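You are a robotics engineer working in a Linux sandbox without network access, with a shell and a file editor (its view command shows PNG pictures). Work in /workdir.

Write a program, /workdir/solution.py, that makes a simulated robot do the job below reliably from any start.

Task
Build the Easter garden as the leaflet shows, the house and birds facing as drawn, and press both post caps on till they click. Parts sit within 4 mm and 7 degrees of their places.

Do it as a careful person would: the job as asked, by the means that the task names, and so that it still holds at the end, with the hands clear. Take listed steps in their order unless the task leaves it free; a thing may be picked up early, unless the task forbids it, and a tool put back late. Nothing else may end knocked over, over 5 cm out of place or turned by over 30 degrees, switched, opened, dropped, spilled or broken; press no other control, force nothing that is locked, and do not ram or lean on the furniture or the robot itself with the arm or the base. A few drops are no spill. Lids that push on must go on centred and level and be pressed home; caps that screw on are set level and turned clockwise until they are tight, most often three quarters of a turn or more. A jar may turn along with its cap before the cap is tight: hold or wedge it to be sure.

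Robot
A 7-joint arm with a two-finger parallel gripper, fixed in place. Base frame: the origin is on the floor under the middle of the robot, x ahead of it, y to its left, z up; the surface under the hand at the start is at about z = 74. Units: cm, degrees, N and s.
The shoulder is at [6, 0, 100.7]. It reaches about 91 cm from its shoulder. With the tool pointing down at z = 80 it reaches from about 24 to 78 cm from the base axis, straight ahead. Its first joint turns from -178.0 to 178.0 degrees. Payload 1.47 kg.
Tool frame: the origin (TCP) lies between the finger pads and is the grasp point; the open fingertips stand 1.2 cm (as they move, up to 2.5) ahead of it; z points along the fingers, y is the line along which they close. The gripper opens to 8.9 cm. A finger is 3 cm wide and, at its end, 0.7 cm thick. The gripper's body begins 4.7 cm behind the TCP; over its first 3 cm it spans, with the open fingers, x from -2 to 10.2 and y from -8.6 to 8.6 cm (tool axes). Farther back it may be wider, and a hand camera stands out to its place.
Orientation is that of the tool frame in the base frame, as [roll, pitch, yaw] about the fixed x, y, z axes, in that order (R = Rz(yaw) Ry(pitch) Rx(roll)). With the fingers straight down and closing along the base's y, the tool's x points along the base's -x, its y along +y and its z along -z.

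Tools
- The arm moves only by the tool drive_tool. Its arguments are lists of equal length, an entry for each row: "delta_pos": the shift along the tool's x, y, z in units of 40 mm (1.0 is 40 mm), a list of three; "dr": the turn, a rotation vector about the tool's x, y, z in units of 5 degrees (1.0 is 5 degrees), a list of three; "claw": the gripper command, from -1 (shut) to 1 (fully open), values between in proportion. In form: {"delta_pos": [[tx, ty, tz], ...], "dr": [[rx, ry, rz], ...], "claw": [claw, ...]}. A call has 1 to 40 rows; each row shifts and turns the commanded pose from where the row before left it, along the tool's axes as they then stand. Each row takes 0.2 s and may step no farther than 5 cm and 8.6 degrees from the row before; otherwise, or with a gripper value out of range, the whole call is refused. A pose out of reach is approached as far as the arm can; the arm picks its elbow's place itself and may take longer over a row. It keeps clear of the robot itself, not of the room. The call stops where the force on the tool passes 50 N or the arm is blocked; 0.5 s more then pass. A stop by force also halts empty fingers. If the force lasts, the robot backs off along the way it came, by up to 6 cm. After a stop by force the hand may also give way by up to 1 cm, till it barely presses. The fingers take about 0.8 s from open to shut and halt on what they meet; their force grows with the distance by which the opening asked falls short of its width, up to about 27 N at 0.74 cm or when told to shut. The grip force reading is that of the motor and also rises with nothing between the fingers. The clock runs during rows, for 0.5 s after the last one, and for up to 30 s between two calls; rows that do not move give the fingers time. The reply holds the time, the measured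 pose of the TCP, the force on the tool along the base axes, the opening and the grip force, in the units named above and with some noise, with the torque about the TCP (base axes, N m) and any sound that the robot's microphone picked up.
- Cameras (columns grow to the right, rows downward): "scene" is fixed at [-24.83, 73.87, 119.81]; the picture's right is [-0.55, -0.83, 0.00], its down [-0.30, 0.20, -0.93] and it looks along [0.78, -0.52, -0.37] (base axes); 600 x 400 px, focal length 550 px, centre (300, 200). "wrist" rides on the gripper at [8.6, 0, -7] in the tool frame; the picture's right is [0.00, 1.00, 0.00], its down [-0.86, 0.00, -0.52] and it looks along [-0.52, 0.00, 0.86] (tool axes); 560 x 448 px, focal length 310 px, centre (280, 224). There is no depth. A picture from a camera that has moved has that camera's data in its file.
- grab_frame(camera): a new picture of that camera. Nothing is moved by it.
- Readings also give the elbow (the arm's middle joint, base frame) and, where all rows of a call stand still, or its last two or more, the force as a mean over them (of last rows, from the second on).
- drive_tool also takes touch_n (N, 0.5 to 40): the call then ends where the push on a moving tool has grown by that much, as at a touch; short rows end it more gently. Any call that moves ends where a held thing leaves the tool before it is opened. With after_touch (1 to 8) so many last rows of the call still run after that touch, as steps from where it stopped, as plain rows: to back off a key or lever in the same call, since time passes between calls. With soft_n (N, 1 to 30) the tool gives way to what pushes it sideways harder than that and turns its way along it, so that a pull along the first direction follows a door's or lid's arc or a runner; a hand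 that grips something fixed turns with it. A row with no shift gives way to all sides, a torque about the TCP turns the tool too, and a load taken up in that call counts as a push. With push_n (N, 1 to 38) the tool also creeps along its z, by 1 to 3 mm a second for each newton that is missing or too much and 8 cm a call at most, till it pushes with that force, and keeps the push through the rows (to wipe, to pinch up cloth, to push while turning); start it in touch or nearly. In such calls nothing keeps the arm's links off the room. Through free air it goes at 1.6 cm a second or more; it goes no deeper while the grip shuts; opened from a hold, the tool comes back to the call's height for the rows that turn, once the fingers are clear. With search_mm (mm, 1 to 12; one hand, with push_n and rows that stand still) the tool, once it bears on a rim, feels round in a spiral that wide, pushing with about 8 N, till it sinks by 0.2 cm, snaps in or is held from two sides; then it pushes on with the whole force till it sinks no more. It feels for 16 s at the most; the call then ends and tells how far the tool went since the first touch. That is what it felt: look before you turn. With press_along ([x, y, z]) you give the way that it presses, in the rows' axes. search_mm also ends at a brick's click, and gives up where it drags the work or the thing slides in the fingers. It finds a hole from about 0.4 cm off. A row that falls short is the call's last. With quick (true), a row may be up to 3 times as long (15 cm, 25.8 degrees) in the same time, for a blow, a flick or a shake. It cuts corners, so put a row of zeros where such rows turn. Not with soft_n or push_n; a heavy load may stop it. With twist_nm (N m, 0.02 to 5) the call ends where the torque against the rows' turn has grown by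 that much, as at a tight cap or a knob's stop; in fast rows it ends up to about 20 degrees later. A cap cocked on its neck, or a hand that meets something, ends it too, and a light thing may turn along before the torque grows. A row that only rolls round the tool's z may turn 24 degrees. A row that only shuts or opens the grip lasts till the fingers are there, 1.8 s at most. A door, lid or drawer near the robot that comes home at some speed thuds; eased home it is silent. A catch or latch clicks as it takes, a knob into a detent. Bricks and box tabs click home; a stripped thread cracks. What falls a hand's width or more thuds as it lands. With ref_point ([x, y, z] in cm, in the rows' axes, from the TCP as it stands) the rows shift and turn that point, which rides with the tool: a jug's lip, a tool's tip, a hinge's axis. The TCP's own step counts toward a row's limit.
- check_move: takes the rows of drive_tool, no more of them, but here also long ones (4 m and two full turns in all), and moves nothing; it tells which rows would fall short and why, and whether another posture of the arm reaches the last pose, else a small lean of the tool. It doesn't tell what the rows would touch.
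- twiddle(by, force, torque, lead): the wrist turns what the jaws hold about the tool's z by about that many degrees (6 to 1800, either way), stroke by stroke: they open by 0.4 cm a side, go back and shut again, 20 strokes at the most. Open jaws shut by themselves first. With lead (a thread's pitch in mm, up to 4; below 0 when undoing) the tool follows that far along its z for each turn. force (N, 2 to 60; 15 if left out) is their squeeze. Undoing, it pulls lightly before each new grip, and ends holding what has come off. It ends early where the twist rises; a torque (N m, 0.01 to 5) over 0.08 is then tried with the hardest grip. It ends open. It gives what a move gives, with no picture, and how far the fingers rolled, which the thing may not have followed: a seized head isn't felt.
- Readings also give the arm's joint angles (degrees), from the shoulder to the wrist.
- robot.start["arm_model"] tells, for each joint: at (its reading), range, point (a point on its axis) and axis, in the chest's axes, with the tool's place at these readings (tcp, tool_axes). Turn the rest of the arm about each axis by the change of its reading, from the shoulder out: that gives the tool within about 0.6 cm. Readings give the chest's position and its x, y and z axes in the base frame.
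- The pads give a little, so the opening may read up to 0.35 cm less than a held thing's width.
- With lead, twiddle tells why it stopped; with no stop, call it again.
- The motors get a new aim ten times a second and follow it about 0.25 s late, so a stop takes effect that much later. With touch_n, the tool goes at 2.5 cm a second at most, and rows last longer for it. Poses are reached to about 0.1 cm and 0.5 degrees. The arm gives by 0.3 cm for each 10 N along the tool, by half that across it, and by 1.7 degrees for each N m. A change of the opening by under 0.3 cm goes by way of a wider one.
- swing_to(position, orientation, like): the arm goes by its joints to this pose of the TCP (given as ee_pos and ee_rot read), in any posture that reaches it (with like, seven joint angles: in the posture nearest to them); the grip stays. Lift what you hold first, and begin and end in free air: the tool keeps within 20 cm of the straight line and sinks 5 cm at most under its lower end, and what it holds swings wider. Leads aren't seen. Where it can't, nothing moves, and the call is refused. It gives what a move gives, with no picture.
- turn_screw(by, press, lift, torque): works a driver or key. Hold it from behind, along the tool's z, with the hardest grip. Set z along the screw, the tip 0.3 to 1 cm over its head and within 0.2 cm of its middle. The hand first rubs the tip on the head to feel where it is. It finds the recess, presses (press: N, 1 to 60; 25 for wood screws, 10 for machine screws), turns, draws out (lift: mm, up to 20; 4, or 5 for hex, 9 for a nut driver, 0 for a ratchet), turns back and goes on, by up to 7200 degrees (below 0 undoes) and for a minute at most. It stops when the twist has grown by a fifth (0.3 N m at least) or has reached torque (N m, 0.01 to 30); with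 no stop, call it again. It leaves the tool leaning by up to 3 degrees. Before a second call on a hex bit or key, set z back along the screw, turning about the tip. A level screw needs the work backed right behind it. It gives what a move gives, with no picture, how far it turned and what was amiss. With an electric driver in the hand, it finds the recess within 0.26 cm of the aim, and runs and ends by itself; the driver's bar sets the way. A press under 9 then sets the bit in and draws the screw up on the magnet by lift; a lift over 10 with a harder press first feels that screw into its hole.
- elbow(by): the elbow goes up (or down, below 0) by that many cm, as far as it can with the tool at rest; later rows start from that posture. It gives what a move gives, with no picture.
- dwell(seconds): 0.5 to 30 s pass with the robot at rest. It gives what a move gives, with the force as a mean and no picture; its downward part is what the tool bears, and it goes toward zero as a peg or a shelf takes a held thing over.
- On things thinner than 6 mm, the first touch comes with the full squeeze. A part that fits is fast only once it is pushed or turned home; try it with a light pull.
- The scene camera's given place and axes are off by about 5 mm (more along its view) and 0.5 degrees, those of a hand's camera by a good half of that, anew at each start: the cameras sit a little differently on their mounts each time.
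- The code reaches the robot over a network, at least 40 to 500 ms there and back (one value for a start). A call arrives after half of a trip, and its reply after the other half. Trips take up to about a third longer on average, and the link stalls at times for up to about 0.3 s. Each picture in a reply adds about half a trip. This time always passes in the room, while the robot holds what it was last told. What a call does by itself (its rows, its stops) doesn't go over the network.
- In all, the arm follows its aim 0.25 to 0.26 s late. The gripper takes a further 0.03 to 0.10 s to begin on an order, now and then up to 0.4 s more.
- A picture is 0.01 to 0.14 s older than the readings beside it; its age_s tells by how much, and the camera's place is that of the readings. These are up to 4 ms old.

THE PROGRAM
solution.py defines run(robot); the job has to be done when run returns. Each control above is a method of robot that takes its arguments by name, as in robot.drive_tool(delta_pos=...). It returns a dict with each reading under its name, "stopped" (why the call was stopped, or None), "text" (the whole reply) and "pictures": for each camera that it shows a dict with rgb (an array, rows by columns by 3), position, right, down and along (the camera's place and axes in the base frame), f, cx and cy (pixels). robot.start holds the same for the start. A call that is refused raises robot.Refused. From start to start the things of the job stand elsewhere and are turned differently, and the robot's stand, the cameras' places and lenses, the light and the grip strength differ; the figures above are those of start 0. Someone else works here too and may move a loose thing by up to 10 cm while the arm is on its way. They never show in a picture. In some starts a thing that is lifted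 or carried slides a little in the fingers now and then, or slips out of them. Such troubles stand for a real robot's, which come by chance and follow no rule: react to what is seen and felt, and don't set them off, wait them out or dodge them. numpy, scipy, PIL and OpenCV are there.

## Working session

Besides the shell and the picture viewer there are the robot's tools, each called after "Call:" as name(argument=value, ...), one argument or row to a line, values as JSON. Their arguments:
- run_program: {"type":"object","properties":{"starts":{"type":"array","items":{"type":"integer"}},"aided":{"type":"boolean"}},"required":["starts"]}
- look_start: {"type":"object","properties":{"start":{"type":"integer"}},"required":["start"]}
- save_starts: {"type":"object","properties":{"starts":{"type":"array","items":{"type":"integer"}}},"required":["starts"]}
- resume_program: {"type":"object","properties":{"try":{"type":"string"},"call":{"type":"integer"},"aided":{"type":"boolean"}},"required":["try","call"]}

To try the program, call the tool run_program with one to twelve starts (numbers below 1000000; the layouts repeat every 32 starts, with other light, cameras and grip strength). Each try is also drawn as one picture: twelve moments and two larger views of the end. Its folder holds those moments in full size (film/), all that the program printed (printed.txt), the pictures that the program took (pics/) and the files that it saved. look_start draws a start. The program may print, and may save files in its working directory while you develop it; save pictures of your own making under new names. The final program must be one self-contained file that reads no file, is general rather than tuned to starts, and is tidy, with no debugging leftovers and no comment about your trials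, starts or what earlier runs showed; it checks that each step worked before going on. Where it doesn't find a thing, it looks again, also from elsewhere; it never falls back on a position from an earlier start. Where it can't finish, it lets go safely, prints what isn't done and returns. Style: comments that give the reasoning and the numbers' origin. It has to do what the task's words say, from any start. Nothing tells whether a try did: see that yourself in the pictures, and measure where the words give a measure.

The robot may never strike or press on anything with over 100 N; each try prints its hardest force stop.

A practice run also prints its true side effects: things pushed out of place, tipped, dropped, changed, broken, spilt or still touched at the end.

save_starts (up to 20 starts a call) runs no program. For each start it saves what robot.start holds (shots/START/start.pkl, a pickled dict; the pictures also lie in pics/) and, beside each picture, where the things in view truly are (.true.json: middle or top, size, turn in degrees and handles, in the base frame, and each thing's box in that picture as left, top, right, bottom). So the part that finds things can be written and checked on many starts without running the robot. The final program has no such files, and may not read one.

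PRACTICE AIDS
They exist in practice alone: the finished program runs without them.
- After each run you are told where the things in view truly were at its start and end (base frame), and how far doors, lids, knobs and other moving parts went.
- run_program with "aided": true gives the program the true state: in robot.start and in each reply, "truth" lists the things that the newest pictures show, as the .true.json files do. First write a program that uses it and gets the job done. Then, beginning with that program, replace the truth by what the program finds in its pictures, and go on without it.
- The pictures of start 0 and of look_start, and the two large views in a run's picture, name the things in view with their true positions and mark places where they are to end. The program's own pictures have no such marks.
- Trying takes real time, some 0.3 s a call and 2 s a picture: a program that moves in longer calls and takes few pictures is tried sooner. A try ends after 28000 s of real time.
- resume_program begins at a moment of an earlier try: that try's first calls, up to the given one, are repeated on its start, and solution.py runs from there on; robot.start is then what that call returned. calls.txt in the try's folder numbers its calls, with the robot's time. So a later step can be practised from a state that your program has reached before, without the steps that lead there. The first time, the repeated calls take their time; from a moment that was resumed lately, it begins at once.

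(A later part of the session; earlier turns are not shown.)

```bash
cd /workdir; wc -l src/*.py; cat src/a_geom.py src/b_kit.py
```

```text
  147 src/a_geom.py
  164 src/b_kit.py
   72 src/c_kin.py
  163 src/d_vision.py
  277 src/e_find.py
   68 src/e_world.py
   65 src/f_arm.py
  221 src/g_plan.py
 1177 total
import functools
import itertools

import cv2
import numpy as np
from scipy.optimize import least_squares
from scipy.spatial import ConvexHull, cKDTree
from scipy.spatial.transform import Rotation

# ---------------------------------------------------------------------------------------------
# Poses (4 x 4 matrices, cm) and convex solids
# ---------------------------------------------------------------------------------------------

X_AXIS, Y_AXIS, UP = np.eye(3)


def unit(v):
    v = np.asarray(v, float)
    return v / np.maximum(np.linalg.norm(v, axis=-1, keepdims=True), 1e-12)


def turn(axis, degrees):
    return Rotation.from_rotvec(unit(axis) * np.radians(degrees)).as_matrix()


def turn_between(a, b):
    """The shortest rotation that takes direction a to direction b."""
    axis = np.cross(a, b)
    if np.linalg.norm(axis) < 1e-9:
        axis = np.cross(a, [0.6, 0.48, 0.64])
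    return turn(axis, angle(a, b))


def angle(a, b):
    return np.degrees(np.arccos(np.clip((unit(a) * unit(b)).sum(-1), -1, 1)))


def turn_size(Ra, Rb):
    return np.degrees(np.arccos(np.clip(((Ra * Rb).sum((-1, -2)) - 1) / 2, -1, 1)))


def all_around(count):
    """Directions spread evenly over the sphere."""
    z, a = 1 - (2 * np.arange(count) + 1) / count, np.arange(count) * np.pi * (3 - np.sqrt(5))
    return np.c_[np.sqrt(1 - z * z) * np.cos(a), np.sqrt(1 - z * z) * np.sin(a), z]


def pose(p=(0, 0, 0), R=None):
    T = np.eye(4)
    T[:3, 3] = p
    if R is not None:
        T[:3, :3] = R
    return T


def inv(T):
    return pose(-T[:3, :3].T @ T[:3, 3], T[:3, :3].T)


def apply(T, points):
    return np.asarray(points, float) @ T[:3, :3].T + T[:3, 3]


def shifted(T, by):
    return pose(T[:3, 3] + by, T[:3, :3])


def nudged(T, step, about):
    """T after the shift step[:3] and the turn step[3:] (radians) about a point."""
    R = Rotation.from_rotvec(step[3:]).as_matrix()
    return pose(about + step[:3] + R @ (T[:3, 3] - about), R @ T[:3, :3])


def difference(T, T0, about):
    """The step that nudges T0 to T; `about` is a point in their own frame."""
    return np.r_[apply(T, about) - apply(T0, about),
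                 Rotation.from_matrix(T[:3, :3] @ T0[:3, :3].T).as_rotvec()]


class Solid:
    """The convex hull of some points, in one paint. A mark is only paint and has no bulk."""

    def __init__(self, points, paint, mark=False):
        self.points = np.asarray(points, float)
        self.paint, self.mark = paint, mark
        hull = ConvexHull(self.points)
        self.triangles, self.normals = hull.simplices, hull.equations[:, :3]
        self.planes = np.unique(hull.equations.round(5), axis=0).astype(np.float32)
        self.middle = (self.points.min(0) + self.points.max(0)) / 2
        self.radius = np.linalg.norm(self.points - self.middle, axis=1).max()
        face, corner = np.nonzero(hull.neighbors > np.arange(len(hull.neighbors))[:, None])
        sides = np.stack([self.normals[face], self.normals[hull.neighbors[face, corner]]], 1)
        ends = np.stack([hull.simplices[face, (corner + k) % 3] for k in (1, 2)], 1)
        bend = angle(sides[:, 0], sides[:, 1])
        self.ends, self.sides, self.sharp = ends[bend > 0.5], sides[bend > 0.5], bend[bend > 0.5] > 50

    def distance(self, points):
        """Signed distance; beyond an edge or corner it reads too small, which is the safe side."""
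        return (points.astype(np.float32) @ self.planes[:, :3].T + self.planes[:, 3]).max(-1)

    def hit(self, origin, rays):
        """How far along each unit ray the solid begins (inf where it is missed)."""
        depth = np.full(len(rays), np.inf)
        to = self.middle - origin
        near = np.nonzero(to @ to - (rays @ to) ** 2 < self.radius ** 2)[0]
        if len(near):
            slope = rays[near].astype(np.float32) @ self.planes[:, :3].T
            slope[slope == 0] = 1e-9
            t = -(self.planes[:, :3] @ origin + self.planes[:, 3]).astype(np.float32) / slope
            enter = np.where(slope < 0, t, -np.inf).max(1)
            leave = np.where(slope > 0, t, np.inf).min(1)
            depth[near] = np.where((enter < leave) & (enter > 0), enter, np.inf)
        return depth


def box(xs, ys, zs):
    return np.array(list(itertools.product(xs, ys, zs)), float)


def block(wide, deep, z0, z1, x=0.0, y=0.0):
    return box((x - wide / 2, x + wide / 2), (y - deep / 2, y + deep / 2), (z0, z1))


def prism(outline_xz, y0, y1):
    return np.array([(x, y, z) for x, z in outline_xz for y in (y0, y1)], float)


def lathe(profile, x=0.0, y=0.0, sides=20):
    """A turned shape from (radius, z) pairs; the corners stand out by as much as the flats fall short."""
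    a = np.arange(sides) * 2 * np.pi / sides
    grow = 2 / (1 + np.cos(np.pi / sides))
    return np.array([(x + grow * r * np.cos(t), y + grow * r * np.sin(t), z)
                     for r, z in profile for t in (a if r > 1e-6 else a[:1])])


def ball(middle, radii, pitch=0.0, sides=20):
    a = np.linspace(0, np.pi, sides // 2 + 1)
    grow = 2 / (1 + np.cos(np.pi / sides))
    round_ = grow * lathe(zip(np.sin(a), np.cos(a)), sides=sides)
    return (round_ * radii) @ turn(Y_AXIS, pitch).T + middle


def cast(solids, origin, rays):
    """For each ray the distance to the first solid and that solid's index (-1 for none)."""
    depths = np.array([s.hit(origin, rays) for s in solids])
    depth = depths.min(0)
    return depth, np.where(np.isfinite(depth), depths.argmin(0), -1)


ROUND = 24  # so many turns stand for all those of a round part


class Model:
    """A rigid thing made of convex solids, in its own frame. It looks the same in `ways` turns about z."""

    def __init__(self, *solids, ways=1):
        self.round = ways == ROUND
        self.symmetries = [pose(R=turn(UP, 360 * k / ways)) for k in range(ways)]
        self.solids = [Solid(*s) for s in solids]
        self.bulk = [s for s in self.solids if not s.mark]
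        self.points = np.vstack([s.points for s in self.bulk])
        self.middle = (self.points.min(0) + self.points.max(0)) / 2
        self.radius = np.linalg.norm(self.points - self.middle, axis=1).max()
        self.paints = np.array([s.paint for s in self.solids] + [""])
        self.edges = np.concatenate([s.points[s.ends] for s in self.solids])
        self.sides = np.concatenate([s.sides for s in self.solids])
        self.sharp = np.concatenate([s.sharp for s in self.solids])
        self.core = max(self.bulk, key=lambda s: ConvexHull(s.points).volume)
        self.corners = self.points[np.unique((self.points @ all_around(60).T).argmax(0))]

    def distance(self, points):
        return np.min([s.distance(points) for s in self.bulk], axis=0)

    def aspects(self):
        """What shows from each of many sides: 80 surface points, their solids and the area they stand for."""
        sides, step = all_around(150), self.radius / 22
        grid = np.stack(np.meshgrid(*[np.arange(-22.0, 23) * step] * 2), -1).reshape(-1, 2)
        points, solids, areas = [], [], []
        for side in sides:
            origin = self.middle + 30 * self.radius * side
            rays = unit(self.middle + grid @ turn_between(UP, side)[:, :2].T - origin)
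            depth, solid = cast(self.solids, origin, rays)
            hits = np.nonzero(solid >= 0)[0]
            some = hits[(np.arange(80) * 0.618 % 1 * len(hits)).astype(int)]
            points.append(origin + rays[some] * depth[some, None])
            solids.append(solid[some])
            areas.append(len(hits) * step ** 2)
        return sides, np.float32(points), np.array(solids), np.array(areas)


# ---------------------------------------------------------------------------------------------
# The kit. Its sizes and paints were measured from camera pictures of the parts.
# The kit's frame lies on the mat under the middle of the rail: x runs along the fence to the
# right, y away from the robot. The plate's frame is the same, 15 cm farther back. A part's frame
# has its origin at the foot and z up.
# ---------------------------------------------------------------------------------------------

MAT_THICKNESS = 0.6
PLATE_AT = pose((0, 15, 0))
PLATE_TOP = 2.0
FENCE_Y = 5.6
POST_XS = (-12.0, 12.0)
PICKET_XS = (-8.5, -5.1, -1.7, 1.7, 5.1, 8.5)
TULIP_HOLES = {"red": (4.8, 1.2), "pink": (8.1, 1.2), "purple": (11.4, 1.2)}
HOUSE_HOLE, HEN_HOLE, EGG_HOLE = (-9.2, 0.2), (-0.8, 0.2), (9.6, -4.4)
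CHICK_HOLES = ((-4.8, -4.8), (3.4, -4.6))
PEG = 1.1  # length of the pegs under the parts


def opening(wide, deep, z, x=0.0, y=0.0):
    return block(wide, deep, z - 0.01, z + 0.003, x, y), "hole", True


def plate_model():
    corner = 1.3
    outline = [(sx * (14 - corner + corner * np.cos(a)), sy * (7.5 - corner + corner * np.sin(a)), z)
               for a in np.radians([0, 30, 60, 90]) for sx in (1, -1) for sy in (1, -1) for z in (0, PLATE_TOP)]
    return Model((outline, "green"),
                 *[opening(1.02, 1.02, PLATE_TOP, x, FENCE_Y) for x in POST_XS],
                 *[opening(1.83, 0.53, PLATE_TOP, x, FENCE_Y) for x in PICKET_XS],
                 *[(lathe([(0.31, PLATE_TOP - 0.01), (0.31, PLATE_TOP + 0.003)], *at, 12), "hole", True)
                   for at in TULIP_HOLES.values()],
                 opening(2.43, 1.23, PLATE_TOP, *HOUSE_HOLE),
                 *[opening(0.83, 0.83, PLATE_TOP, *at) for at in (HEN_HOLE, EGG_HOLE, *CHICK_HOLES)])


def egg_model():
    def radius(z):  # two half ellipses that meet at the widest place
        return 1.3 * np.sqrt(np.clip(1 - ((z - 2.49) / np.where(z < 2.49, 1.655, 1.94)) ** 2, 0, 1))

    a = np.linspace(0, np.pi / 2, 6)
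    z = np.r_[2.49 - 1.655 * np.cos(a[:-1]), 2.49 + 1.94 * np.sin(a)]
    return Model((block(0.78, 0.78, 0, PEG), "wood"), (lathe(zip(radius(z), z)), "teal"),
                 *[(lathe([(radius(h) + 0.015, h) for h in (mid - 0.13, mid + 0.13)]), "white", True)
                   for mid in (2.23, 3.09)], ways=4)


def house_model():
    arch = [(0.89 * np.cos(a), 3.1 + 0.89 * np.sin(a)) for a in np.linspace(0, np.pi, 7)]
    return Model((block(2.4, 1.2, 0, PEG), "wood"), (block(4.8, 4.0, PEG, 5.69), "cream"),
                 (block(1.0, 1.0, 5.69, 6.76), "wood"),
                 (prism(arch + [(-0.89, PEG + 0.02), (0.89, PEG + 0.02)], -2.02, -1.99), "brown", True))


def beak(x0, x1, z):
    return np.vstack([box((x0,), (-0.23, 0.23), (z - 0.22, z + 0.22)), (x1, 0, z)]), "orange"


def tulip_model(paint):
    return Model((lathe([(0.3, 0), (0.3, 5)], sides=12), "stem"),
                 (lathe([(0.35, 4.83), (0.77, 5.03), (1.02, 5.5), (1.075, 6), (1.03, 6.6), (0.9, 7.25)]), paint),
                 ways=ROUND)


PLATE = plate_model()
POST = Model((block(1.0, 1.0, 0, PEG), "wood"), (block(1.6, 1.6, PEG, 4.7), "white"),
             (lathe([(0.29, 4.7), (0.29, 6.35), (0.2, 6.5)], sides=12), "wood"), ways=4)
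PICKET = Model((prism([(-0.9, 0), (0.9, 0), (-0.9, 6.6), (0.9, 6.6), (-0.1, 7.8), (0.1, 7.8)], -0.25, 0.25), "white"),
               ways=2)
RAIL = Model((block(26, 1.7, 0, 0.8), "white"),
             *[opening(2.09, 0.83, z, x) for x in PICKET_XS for z in (0.8, 0.007)],
             *[opening(0.78, 0.78, z, x) for x in POST_XS for z in (0.8, 0.007)], ways=2)
CAP = Model((lathe([(0.68, 0), (0.876, 0.2), (1, 0.45), (1.01, 1.15), (0.97, 1.45), (0.835, 1.72), (0.59, 1.92), (0, 2)]),
             "blue"), (lathe([(0.3, -0.003), (0.3, 0.01)], sides=12), "hole", True), ways=ROUND)
HOUSE = house_model()
ROOF = Model((prism([(-3.1, 0), (3.1, 0), (-3.1, 0.39), (3.1, 0.39), (0, 2.76)], -2.4, 2.4), "red"), opening(1.03, 1.03, 0.007), ways=2)
TULIPS = {paint: tulip_model(paint) for paint in TULIP_HOLES}
HEN = Model((block(0.78, 0.78, 0, PEG), "wood"), (lathe([(0.86, PEG), (1.01, 1.755)], sides=16), "orange"),
            (ball((0, 0, 2.75), (1.99, 1.3, 1.43)), "white"), (ball((1.21, 0, 4.41), (0.88, 0.88, 1.28), 0, 16), "white"),
            (box((0.755, 1.68), (-0.14, 0.14), (5.3, 6.1)), "red"), beak(1.97, 2.62, 4.82),
            (np.vstack([prism([(-1, 4.09), (-1.81, 2.87)], -0.34, 0.34),
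                        prism([(-2.26, 4.42), (-2.14, 4.65)], -0.28, 0.28)]), "white"),
            *[(ball((1.62, y, 4.74), [0.13] * 3, 0, 6), "black", True) for y in (-0.65, 0.65)])
CHICK = Model((block(0.78, 0.78, 0, PEG), "wood"), (ball((0, 0, 2.28), (1.416, 1.416, 1.44)), "yellow"),
              (ball((0.24, 0, 4.36), [1.04] * 3, 0, 16), "yellow"), beak(1.2, 1.83, 4.32),
              *[(ball((-0.08, y, 2.62), (0.81, 0.2, 0.66), 9.5, 10), "yellow") for y in (-1.29, 1.29)],
              *[(ball((0.99, y, 4.74), [0.15] * 3, 0, 6), "black", True) for y in (-0.47, 0.47)])
EGG = egg_model()

HOLDER_TOP = 1.3
RACKED_POSTS = [(x, 6.5) for x in (-21.5, -28)]
RACKED_PICKETS = [(x, y) for y in (14, 21) for x in (-20.5, -25.5, -30.5)]
RAIL_REST = 0.8
TULIP_STANDS = [(x, 21.5) for x in (20.5, 26, 31.5)]
PEG_STANDS = [(21, 14), (28, 14), (33.8, 14), (32, 5.5)]
HOUSE_STAND = (23.5, 5.5)
TABLE_FRONT = -10.3
MAT = Model((box((-39, 39), (-7, 26), (-MAT_THICKNESS, 0)), "mat"))
HOLDERS = Model(*[(block(wide, deep, 0, HOLDER_TOP, x, y), "wood") for x, y, wide, deep in (
                    (-24.75, 6.5, 10.1, 2.6), (-25.5, 14, 14, 2), (-25.5, 21, 14, 2), (26, 21.5, 14.2, 2),
                    (27.4, 14, 16.4, 2.6), (23.5, 5.5, 4.8, 3.6), (32, 5.5, 3.2, 2.6))],
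                *[(block(1, 4.4, 0, RAIL_REST, x), "wood") for x in (-8.5, 8.5)],
                *[(lathe([(0.2, 0), (0.2, 0.6)], x, -1.5, 8), "wood") for x, _ in RACKED_POSTS],
                *[opening(0.82, 0.82, HOLDER_TOP, *at) for at in PEG_STANDS],
                opening(2.42, 1.22, HOLDER_TOP, *HOUSE_STAND))
# The leaflet leans back on a foot 19 cm deep; the wedge takes in every lean from 58 to 70 degrees.
LEAFLET = Model(([(x, y, z) for x in (-21, 21) for y, z in ((0, 0), (0, 0.3), (10.5, 28.5), (16.5, 26), (19.1, 0))], "white"))


def fingertip(gap):
    """How far the fingertips stand ahead of the TCP: the fingers swing on 5.5 cm links."""
    return np.sqrt(5.5 ** 2 - (gap / 2 - 0.9) ** 2) - 2.99


def finger_blocks(gap):
    """The corners of each finger and of its knuckle in the tool's frame, as the wrist camera shows them."""
    outlines = ((1.5, [(0, 0), (0.72, 0), (1.3, 1.9), (1.5, 4.3), (0, 4.3)]),
                (1.8, [(0.1, 4.2), (2.0, 4.2), (3.7, 6.2), (4.2, 8.5), (0.1, 7.0)]))
    return [np.array([(x, side * (gap / 2 + out), fingertip(gap) - back) for out, back in outline for x in (-half, half)])
            for half, outline in outlines for side in (1, -1)]
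```

```bash
cd /workdir; cat src/c_kin.py src/d_vision.py
```

```text
# ---------------------------------------------------------------------------------------------
# The arm's geometry
# ---------------------------------------------------------------------------------------------

class Kinematics:
    """Forward and inverse kinematics from the arm's own model, for many postures at once."""

    LIMIT_MARGIN = 10.0  # degrees kept free at each joint stop, for the short straight moves

    def __init__(self, start):
        model = start["arm_model"]
        chest = pose(start["chest position"], np.array(start["chest axes"], float).T)
        self.at = np.array(model["at"], float)
        self.low, self.high = (np.array(model["range"], float) + [self.LIMIT_MARGIN, -self.LIMIT_MARGIN]).T
        self.points = apply(chest, model["point"])
        self.axes = unit(model["axis"]) @ chest[:3, :3].T
        self.tool = pose(start["ee_pos"], Rotation.from_euler("xyz", start["ee_rot"], degrees=True).as_matrix())
        self.shoulder = self.points[1]
        self.skews = np.array([np.cross(np.eye(3), a) for a in self.axes])

    def forward(self, q):
        """The tool's poses, and a point on each joint's axis and that axis."""
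        q = np.radians(np.atleast_2d(q) - self.at)
        R, p = np.tile(np.eye(3), (len(q), 1, 1)), np.zeros((len(q), 3))
        points, axes = np.empty((2, len(q), 7, 3))
        for j, K in enumerate(self.skews):
            points[:, j], axes[:, j] = R @ self.points[j] + p, R @ self.axes[j]
            R = R @ (np.eye(3) + np.sin(q[:, j, None, None]) * K + (1 - np.cos(q[:, j, None, None])) * (K @ K))
            p = points[:, j] - R @ self.points[j]
        T = np.tile(np.eye(4), (len(q), 1, 1))
        T[:, :3, :3], T[:, :3, 3] = R @ self.tool[:3, :3], R @ self.tool[:3, 3] + p
        return T, points, axes

    def inverse(self, goals, seeds=None):
        """Postures for tool poses, and whether each is reached.

        Without seeds the search starts with the elbow up and keeps it there as far as the joint
        stops allow; with seeds it stays as near to them as it can, as the arm itself does.
        """
        goals = np.reshape(goals, (-1, 4, 4))
        if seeds is None:
            wrist = goals[:, :3, 3] - 15 * goals[:, :3, 2] - self.shoulder
            q = np.tile([0.0, 10, 0, 110, 0, 70, 0], (len(goals), 1))
            q[:, 0] = np.degrees(np.arctan2(wrist[:, 1], wrist[:, 0]))
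            now = self.forward(q)[0]
            x = (now[:, :3, :3].transpose(0, 2, 1) @ goals[:, :3, :2])
            q[:, 6] = np.degrees(np.arctan2(x[:, 1, 0] - x[:, 0, 1], x[:, 0, 0] + x[:, 1, 1]))
            low, high, rounds = self.low, self.high, 45
        else:
            q = np.array(np.broadcast_to(seeds, (len(goals), 7)), float)
            low, high, rounds = self.low - 0.6 * self.LIMIT_MARGIN, self.high + 0.6 * self.LIMIT_MARGIN, 15
        lever = 20.0  # cm that count as much as a radian
        for k in range(rounds + 1):
            q = np.clip(q, low, high)
            T, points, axes = self.forward(q)
            twist = Rotation.from_matrix(goals[:, :3, :3] @ T[:, :3, :3].transpose(0, 2, 1)).as_rotvec()
            error = np.c_[goals[:, :3, 3] - T[:, :3, 3], lever * twist]
            if k == rounds:
                return q, np.linalg.norm(error, axis=1) < 0.15
            J = np.concatenate([np.cross(axes, T[:, None, :3, 3] - points), lever * axes], 2)
            pull = np.zeros_like(q)
            if seeds is None and k < rounds - 12:
                pull[:, 2], pull[:, 4] = -0.3 * np.radians(q[:, 2]), -0.08 * np.radians(q[:, 4])
            free = np.ones_like(q)
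            for _ in range(2):  # a joint that would pass its stop is left out, and the rest make up for it
                Jf, pf = J * free[:, :, None], pull * free
                rest = error - (pf[:, :, None] * Jf).sum(1)
                step = pf + (Jf @ np.linalg.solve(Jf.transpose(0, 2, 1) @ Jf + 0.5 * np.eye(6), rest[:, :, None]))[..., 0]
                free = free * ~(((q <= low) & (step < 0)) | ((q >= high) & (step > 0)))
            q = q + np.degrees(step) / np.maximum(1, np.abs(step).max(1, keepdims=True) / 0.35)


# ---------------------------------------------------------------------------------------------
# Pictures, and fitting a model's outline to the edges in them
# ---------------------------------------------------------------------------------------------

class View:
    """A picture and its camera. `mount` is the camera's error on its mount, shared by all its views."""

    def __init__(self, picture, mount, tool=None, gap=None):
        axes = np.array([picture["right"], picture["down"], picture["along"]]).T
        self.given = pose(picture["position"], Rotation.from_matrix(axes).as_matrix())
        self.mount, self.tool, self.gap = mount, tool, gap
        self.f, self.centre = picture["f"], np.array([picture["cx"], picture["cy"]]) - 0.5
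        self.rgb = np.ascontiguousarray(picture["rgb"], np.uint8)
        self.size = np.array(self.rgb.shape[1::-1])
        self.mask_fingers()

    @property
    def T(self):
        return self.given @ self.mount

    def mask_fingers(self):
        fingers = np.zeros(self.rgb.shape[:2], np.uint8)
        for corners in finger_blocks(self.gap) if self.tool is not None else ():
            cv2.fillConvexPoly(fingers, cv2.convexHull(self.pixels(apply(self.tool, corners)).round().astype(np.int32)), 1)
        self.clear = cv2.dilate(fingers, np.ones((7, 7), np.uint8)) == 0

    def pixels(self, points):
        seen = apply(inv(self.T), points)
        return seen[..., :2] / np.maximum(seen[..., 2:], 0.5) * self.f + self.centre

    def rays(self, pixels):
        return unit(np.c_[(pixels - self.centre) / self.f, np.ones(len(pixels))]) @ self.T[:3, :3].T

    def on_level(self, pixels, z):
        """Where the pixels' rays meet a level plane."""
        rays, origin = self.rays(pixels), self.T[:3, 3]
        return origin + rays * ((z - origin[2]) / np.minimum(rays[:, 2], -1e-3))[:, None]

    def shows(self, pixels, border=4):
        """Whether the pixels lie in the picture and beside the fingers."""
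        at = np.clip(np.round(pixels), 0, self.size - 1).astype(int)
        return ((at >= border) & (at < self.size - border)).all(-1) & self.clear[at[..., 1], at[..., 0]]


def hidden(things, origin, points, slack=0.05):
    """Which points one of the things (pairs of a model and a pose) hides from the origin."""
    reach, rays = np.linalg.norm(points - origin, axis=1), unit(points - origin)
    covered = np.zeros(len(points), bool)
    for model, T in things:
        to = apply(T, model.middle) - origin
        near = np.nonzero(to @ to - (rays @ to) ** 2 < model.radius ** 2)[0]
        if len(near):
            covered[near] |= cast(model.bulk, apply(inv(T), origin), rays[near] @ T[:3, :3])[0] < reach[near] - slack
    return covered


def outline(model, T, view, others=(), spacing=2.5):
    """Points of the model where the picture should show an edge, and that edge's normals in the picture."""
    origin = apply(inv(T), view.T[:3, 3])
    facing = (model.sides * (origin - model.edges[:, :1])).sum(-1) > 0
    crease = facing.all(1) & model.sharp
    chosen = (facing[:, 0] != facing[:, 1]) | crease
    edges, crease = model.edges[chosen], crease[chosen]
    along = np.diff(view.pixels(apply(T, edges)), axis=1)[:, 0]
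    length = np.linalg.norm(along, axis=1)
    count = np.where(length < 0.5, 0, np.clip(length / spacing, 1, 60)).astype(int)
    edge = np.repeat(np.arange(len(edges)), count)
    share = (np.arange(len(edge)) - (np.cumsum(count) - count)[edge] + 0.5) / count[edge]
    points = edges[edge, 0] + share[:, None] * (edges[edge, 1] - edges[edge, 0])
    pixels = view.pixels(apply(T, points))
    keep = view.shows(pixels)
    keep[keep] = ~hidden([(model, T), *others], view.T[:3, 3], apply(T, points[keep]))
    points, pixels, edge = points[keep], pixels[keep], edge[keep]
    normals = unit(along[edge])[:, ::-1] * [1, -1]
    left, right = (cast(model.solids, origin, view.rays(pixels + side * normals) @ T[:3, :3])[1] for side in (1.2, -1.2))
    keep = (model.paints[left] != model.paints[right]) | (crease[edge] & (left == right) & (left >= 0))
    return points[keep], normals[keep]


def nearest_edges(view, pixels, normals, reach):
    """How far along its normal from each pixel an edge lies, and how plain it is (0 to 1)."""
    t = np.arange(-reach - 1, reach + 1.01, 0.25)
    line = pixels[:, None] + t[:, None] * normals[:, None]
    image, across = view.rgb.astype(np.float32), normals[:, None, ::-1] * [1, -1]
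    profile = sum(cv2.remap(image, np.float32(line + side * across), None, cv2.INTER_CUBIC) for side in (-1, 0, 1)) / 3
    slope, t = np.linalg.norm(profile[:, 4:] - profile[:, :-4], axis=2), t[3:-3]
    before, middle, after = slope[:, :-2], slope[:, 1:-1], slope[:, 2:]
    merit = ((middle >= before) & (middle > after)) * np.minimum(middle, 40) * np.exp(-0.5 * (t / (0.6 * reach)) ** 2)
    best = np.arange(len(merit)), merit.argmax(1)
    a, b, c = before[best], middle[best], after[best]
    found = merit[best] > 0
    # The grain makes slopes of about 4 levels a pixel; from 19 on an edge counts in full.
    return t[best[1]] + found * 0.125 * (a - c) / np.minimum(a - 2 * b + c, -1e-6), found * np.clip((b - 4) / 15, 0, 1)


def match(model, T, views, reach, others=()):
    """For each view: the outline's points and normals, the pixels of the edges found, and their weights."""
    matches = []
    for view in views:
        points, normals = outline(model, T, view, others)
        if len(points):
            pixels = view.pixels(apply(T, points))
            offset, weight = nearest_edges(view, pixels, normals, reach)
            matches.append((view, points, normals, pixels + offset[:, None] * normals, weight))
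    return matches


def misses(T, view, points, normals, pixels):
    return ((view.pixels(apply(T, points)) - pixels) * normals).sum(1)


def near(T0, about, shift, degrees, axes=np.eye(3)):
    """A prior: the pose is T0, give or take so much along and about each of the axes (columns)."""
    spread = np.r_[np.broadcast_to(shift, 3), np.radians(np.broadcast_to(degrees, 3))]
    return lambda T: (difference(T, T0, about).reshape(2, 3) @ axes).ravel() / spread


def fit(model, T, views, prior, reaches=(4, 2.5, 1.5), others=()):
    """The pose near T whose outline lies on the pictures' edges, and the share of the outline that does."""
    noise = 1.0  # px; neighbouring samples err together, so each counts less than its own scatter says
    for reach in reaches:
        matches = match(model, T, views, reach, others)
        for _ in range(4):
            about = apply(T, model.middle)
            errors = [prior(T)]
            slopes = [np.array([prior(nudged(T, 1e-4 * step, about)) - errors[0] for step in np.eye(6)]).T / 1e-4]
            for view, points, normals, pixels, weight in matches:
                miss, world = misses(T, view, points, normals, pixels), apply(T, points)
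                seen = apply(inv(view.T), world)
                pull = np.c_[normals, -(normals * seen[:, :2]).sum(1) / seen[:, 2]] * (view.f / seen[:, 2:]) @ view.T[:3, :3].T
                weight = np.sqrt(weight / (1 + (miss / (reach / 4)) ** 2)) / noise
                errors.append(weight * miss)
                slopes.append(weight[:, None] * np.c_[pull, np.cross(world - about, pull)])
            J = np.vstack(slopes)
            T = nudged(T, -np.linalg.solve(J.T @ J + np.eye(6), J.T @ np.concatenate(errors)), about)
    on_edge = [np.minimum(1, 2 * m[4]) * (np.abs(misses(T, *m[:4])) < 0.9) for m in matches]
    return T, np.concatenate(on_edge).mean() if matches else 0.0


def calibrate(plate, views, others=()):
    """Corrects the views' mount in place, and gives the plate's pose and how well it fits.

    The plate lies level; seen from several sides, its holes tell its place from the camera's error.
    """
    mount, level = views[0].mount, np.eye(6)[[0, 1, 2, 5]]
    spread = np.r_[0.3, 0.3, 0.5, np.radians([0.3] * 3)]  # the mount's error, as the robot's sheet gives it

    def errors(x):
        mount[:] = nudged(np.eye(4), x[:6], np.zeros(3))
        T = nudged(plate, x[6:] @ level, plate[:3, 3])
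        return np.concatenate([misses(T, *m[:4]) * np.sqrt(m[4]) for m in matches] + [x[:6] / spread])

    for reach in (8, 5, 3, 2, 1.5):
        matches = match(PLATE, plate, views, reach, others)
        x = np.r_[difference(mount, np.eye(4), np.zeros(3)), np.zeros(4)]
        x = least_squares(errors, x, loss="cauchy", f_scale=reach / 5, x_scale=np.r_[spread, 0.3, 0.3, 0.3, 0.01], max_nfev=15).x
        errors(x)
        plate = nudged(plate, x[6:] @ level, plate[:3, 3])
    for view in views:
        view.mask_fingers()
    return plate, np.concatenate([np.abs(misses(plate, *m[:4])) < 0.9 for m in matches]).mean()
```

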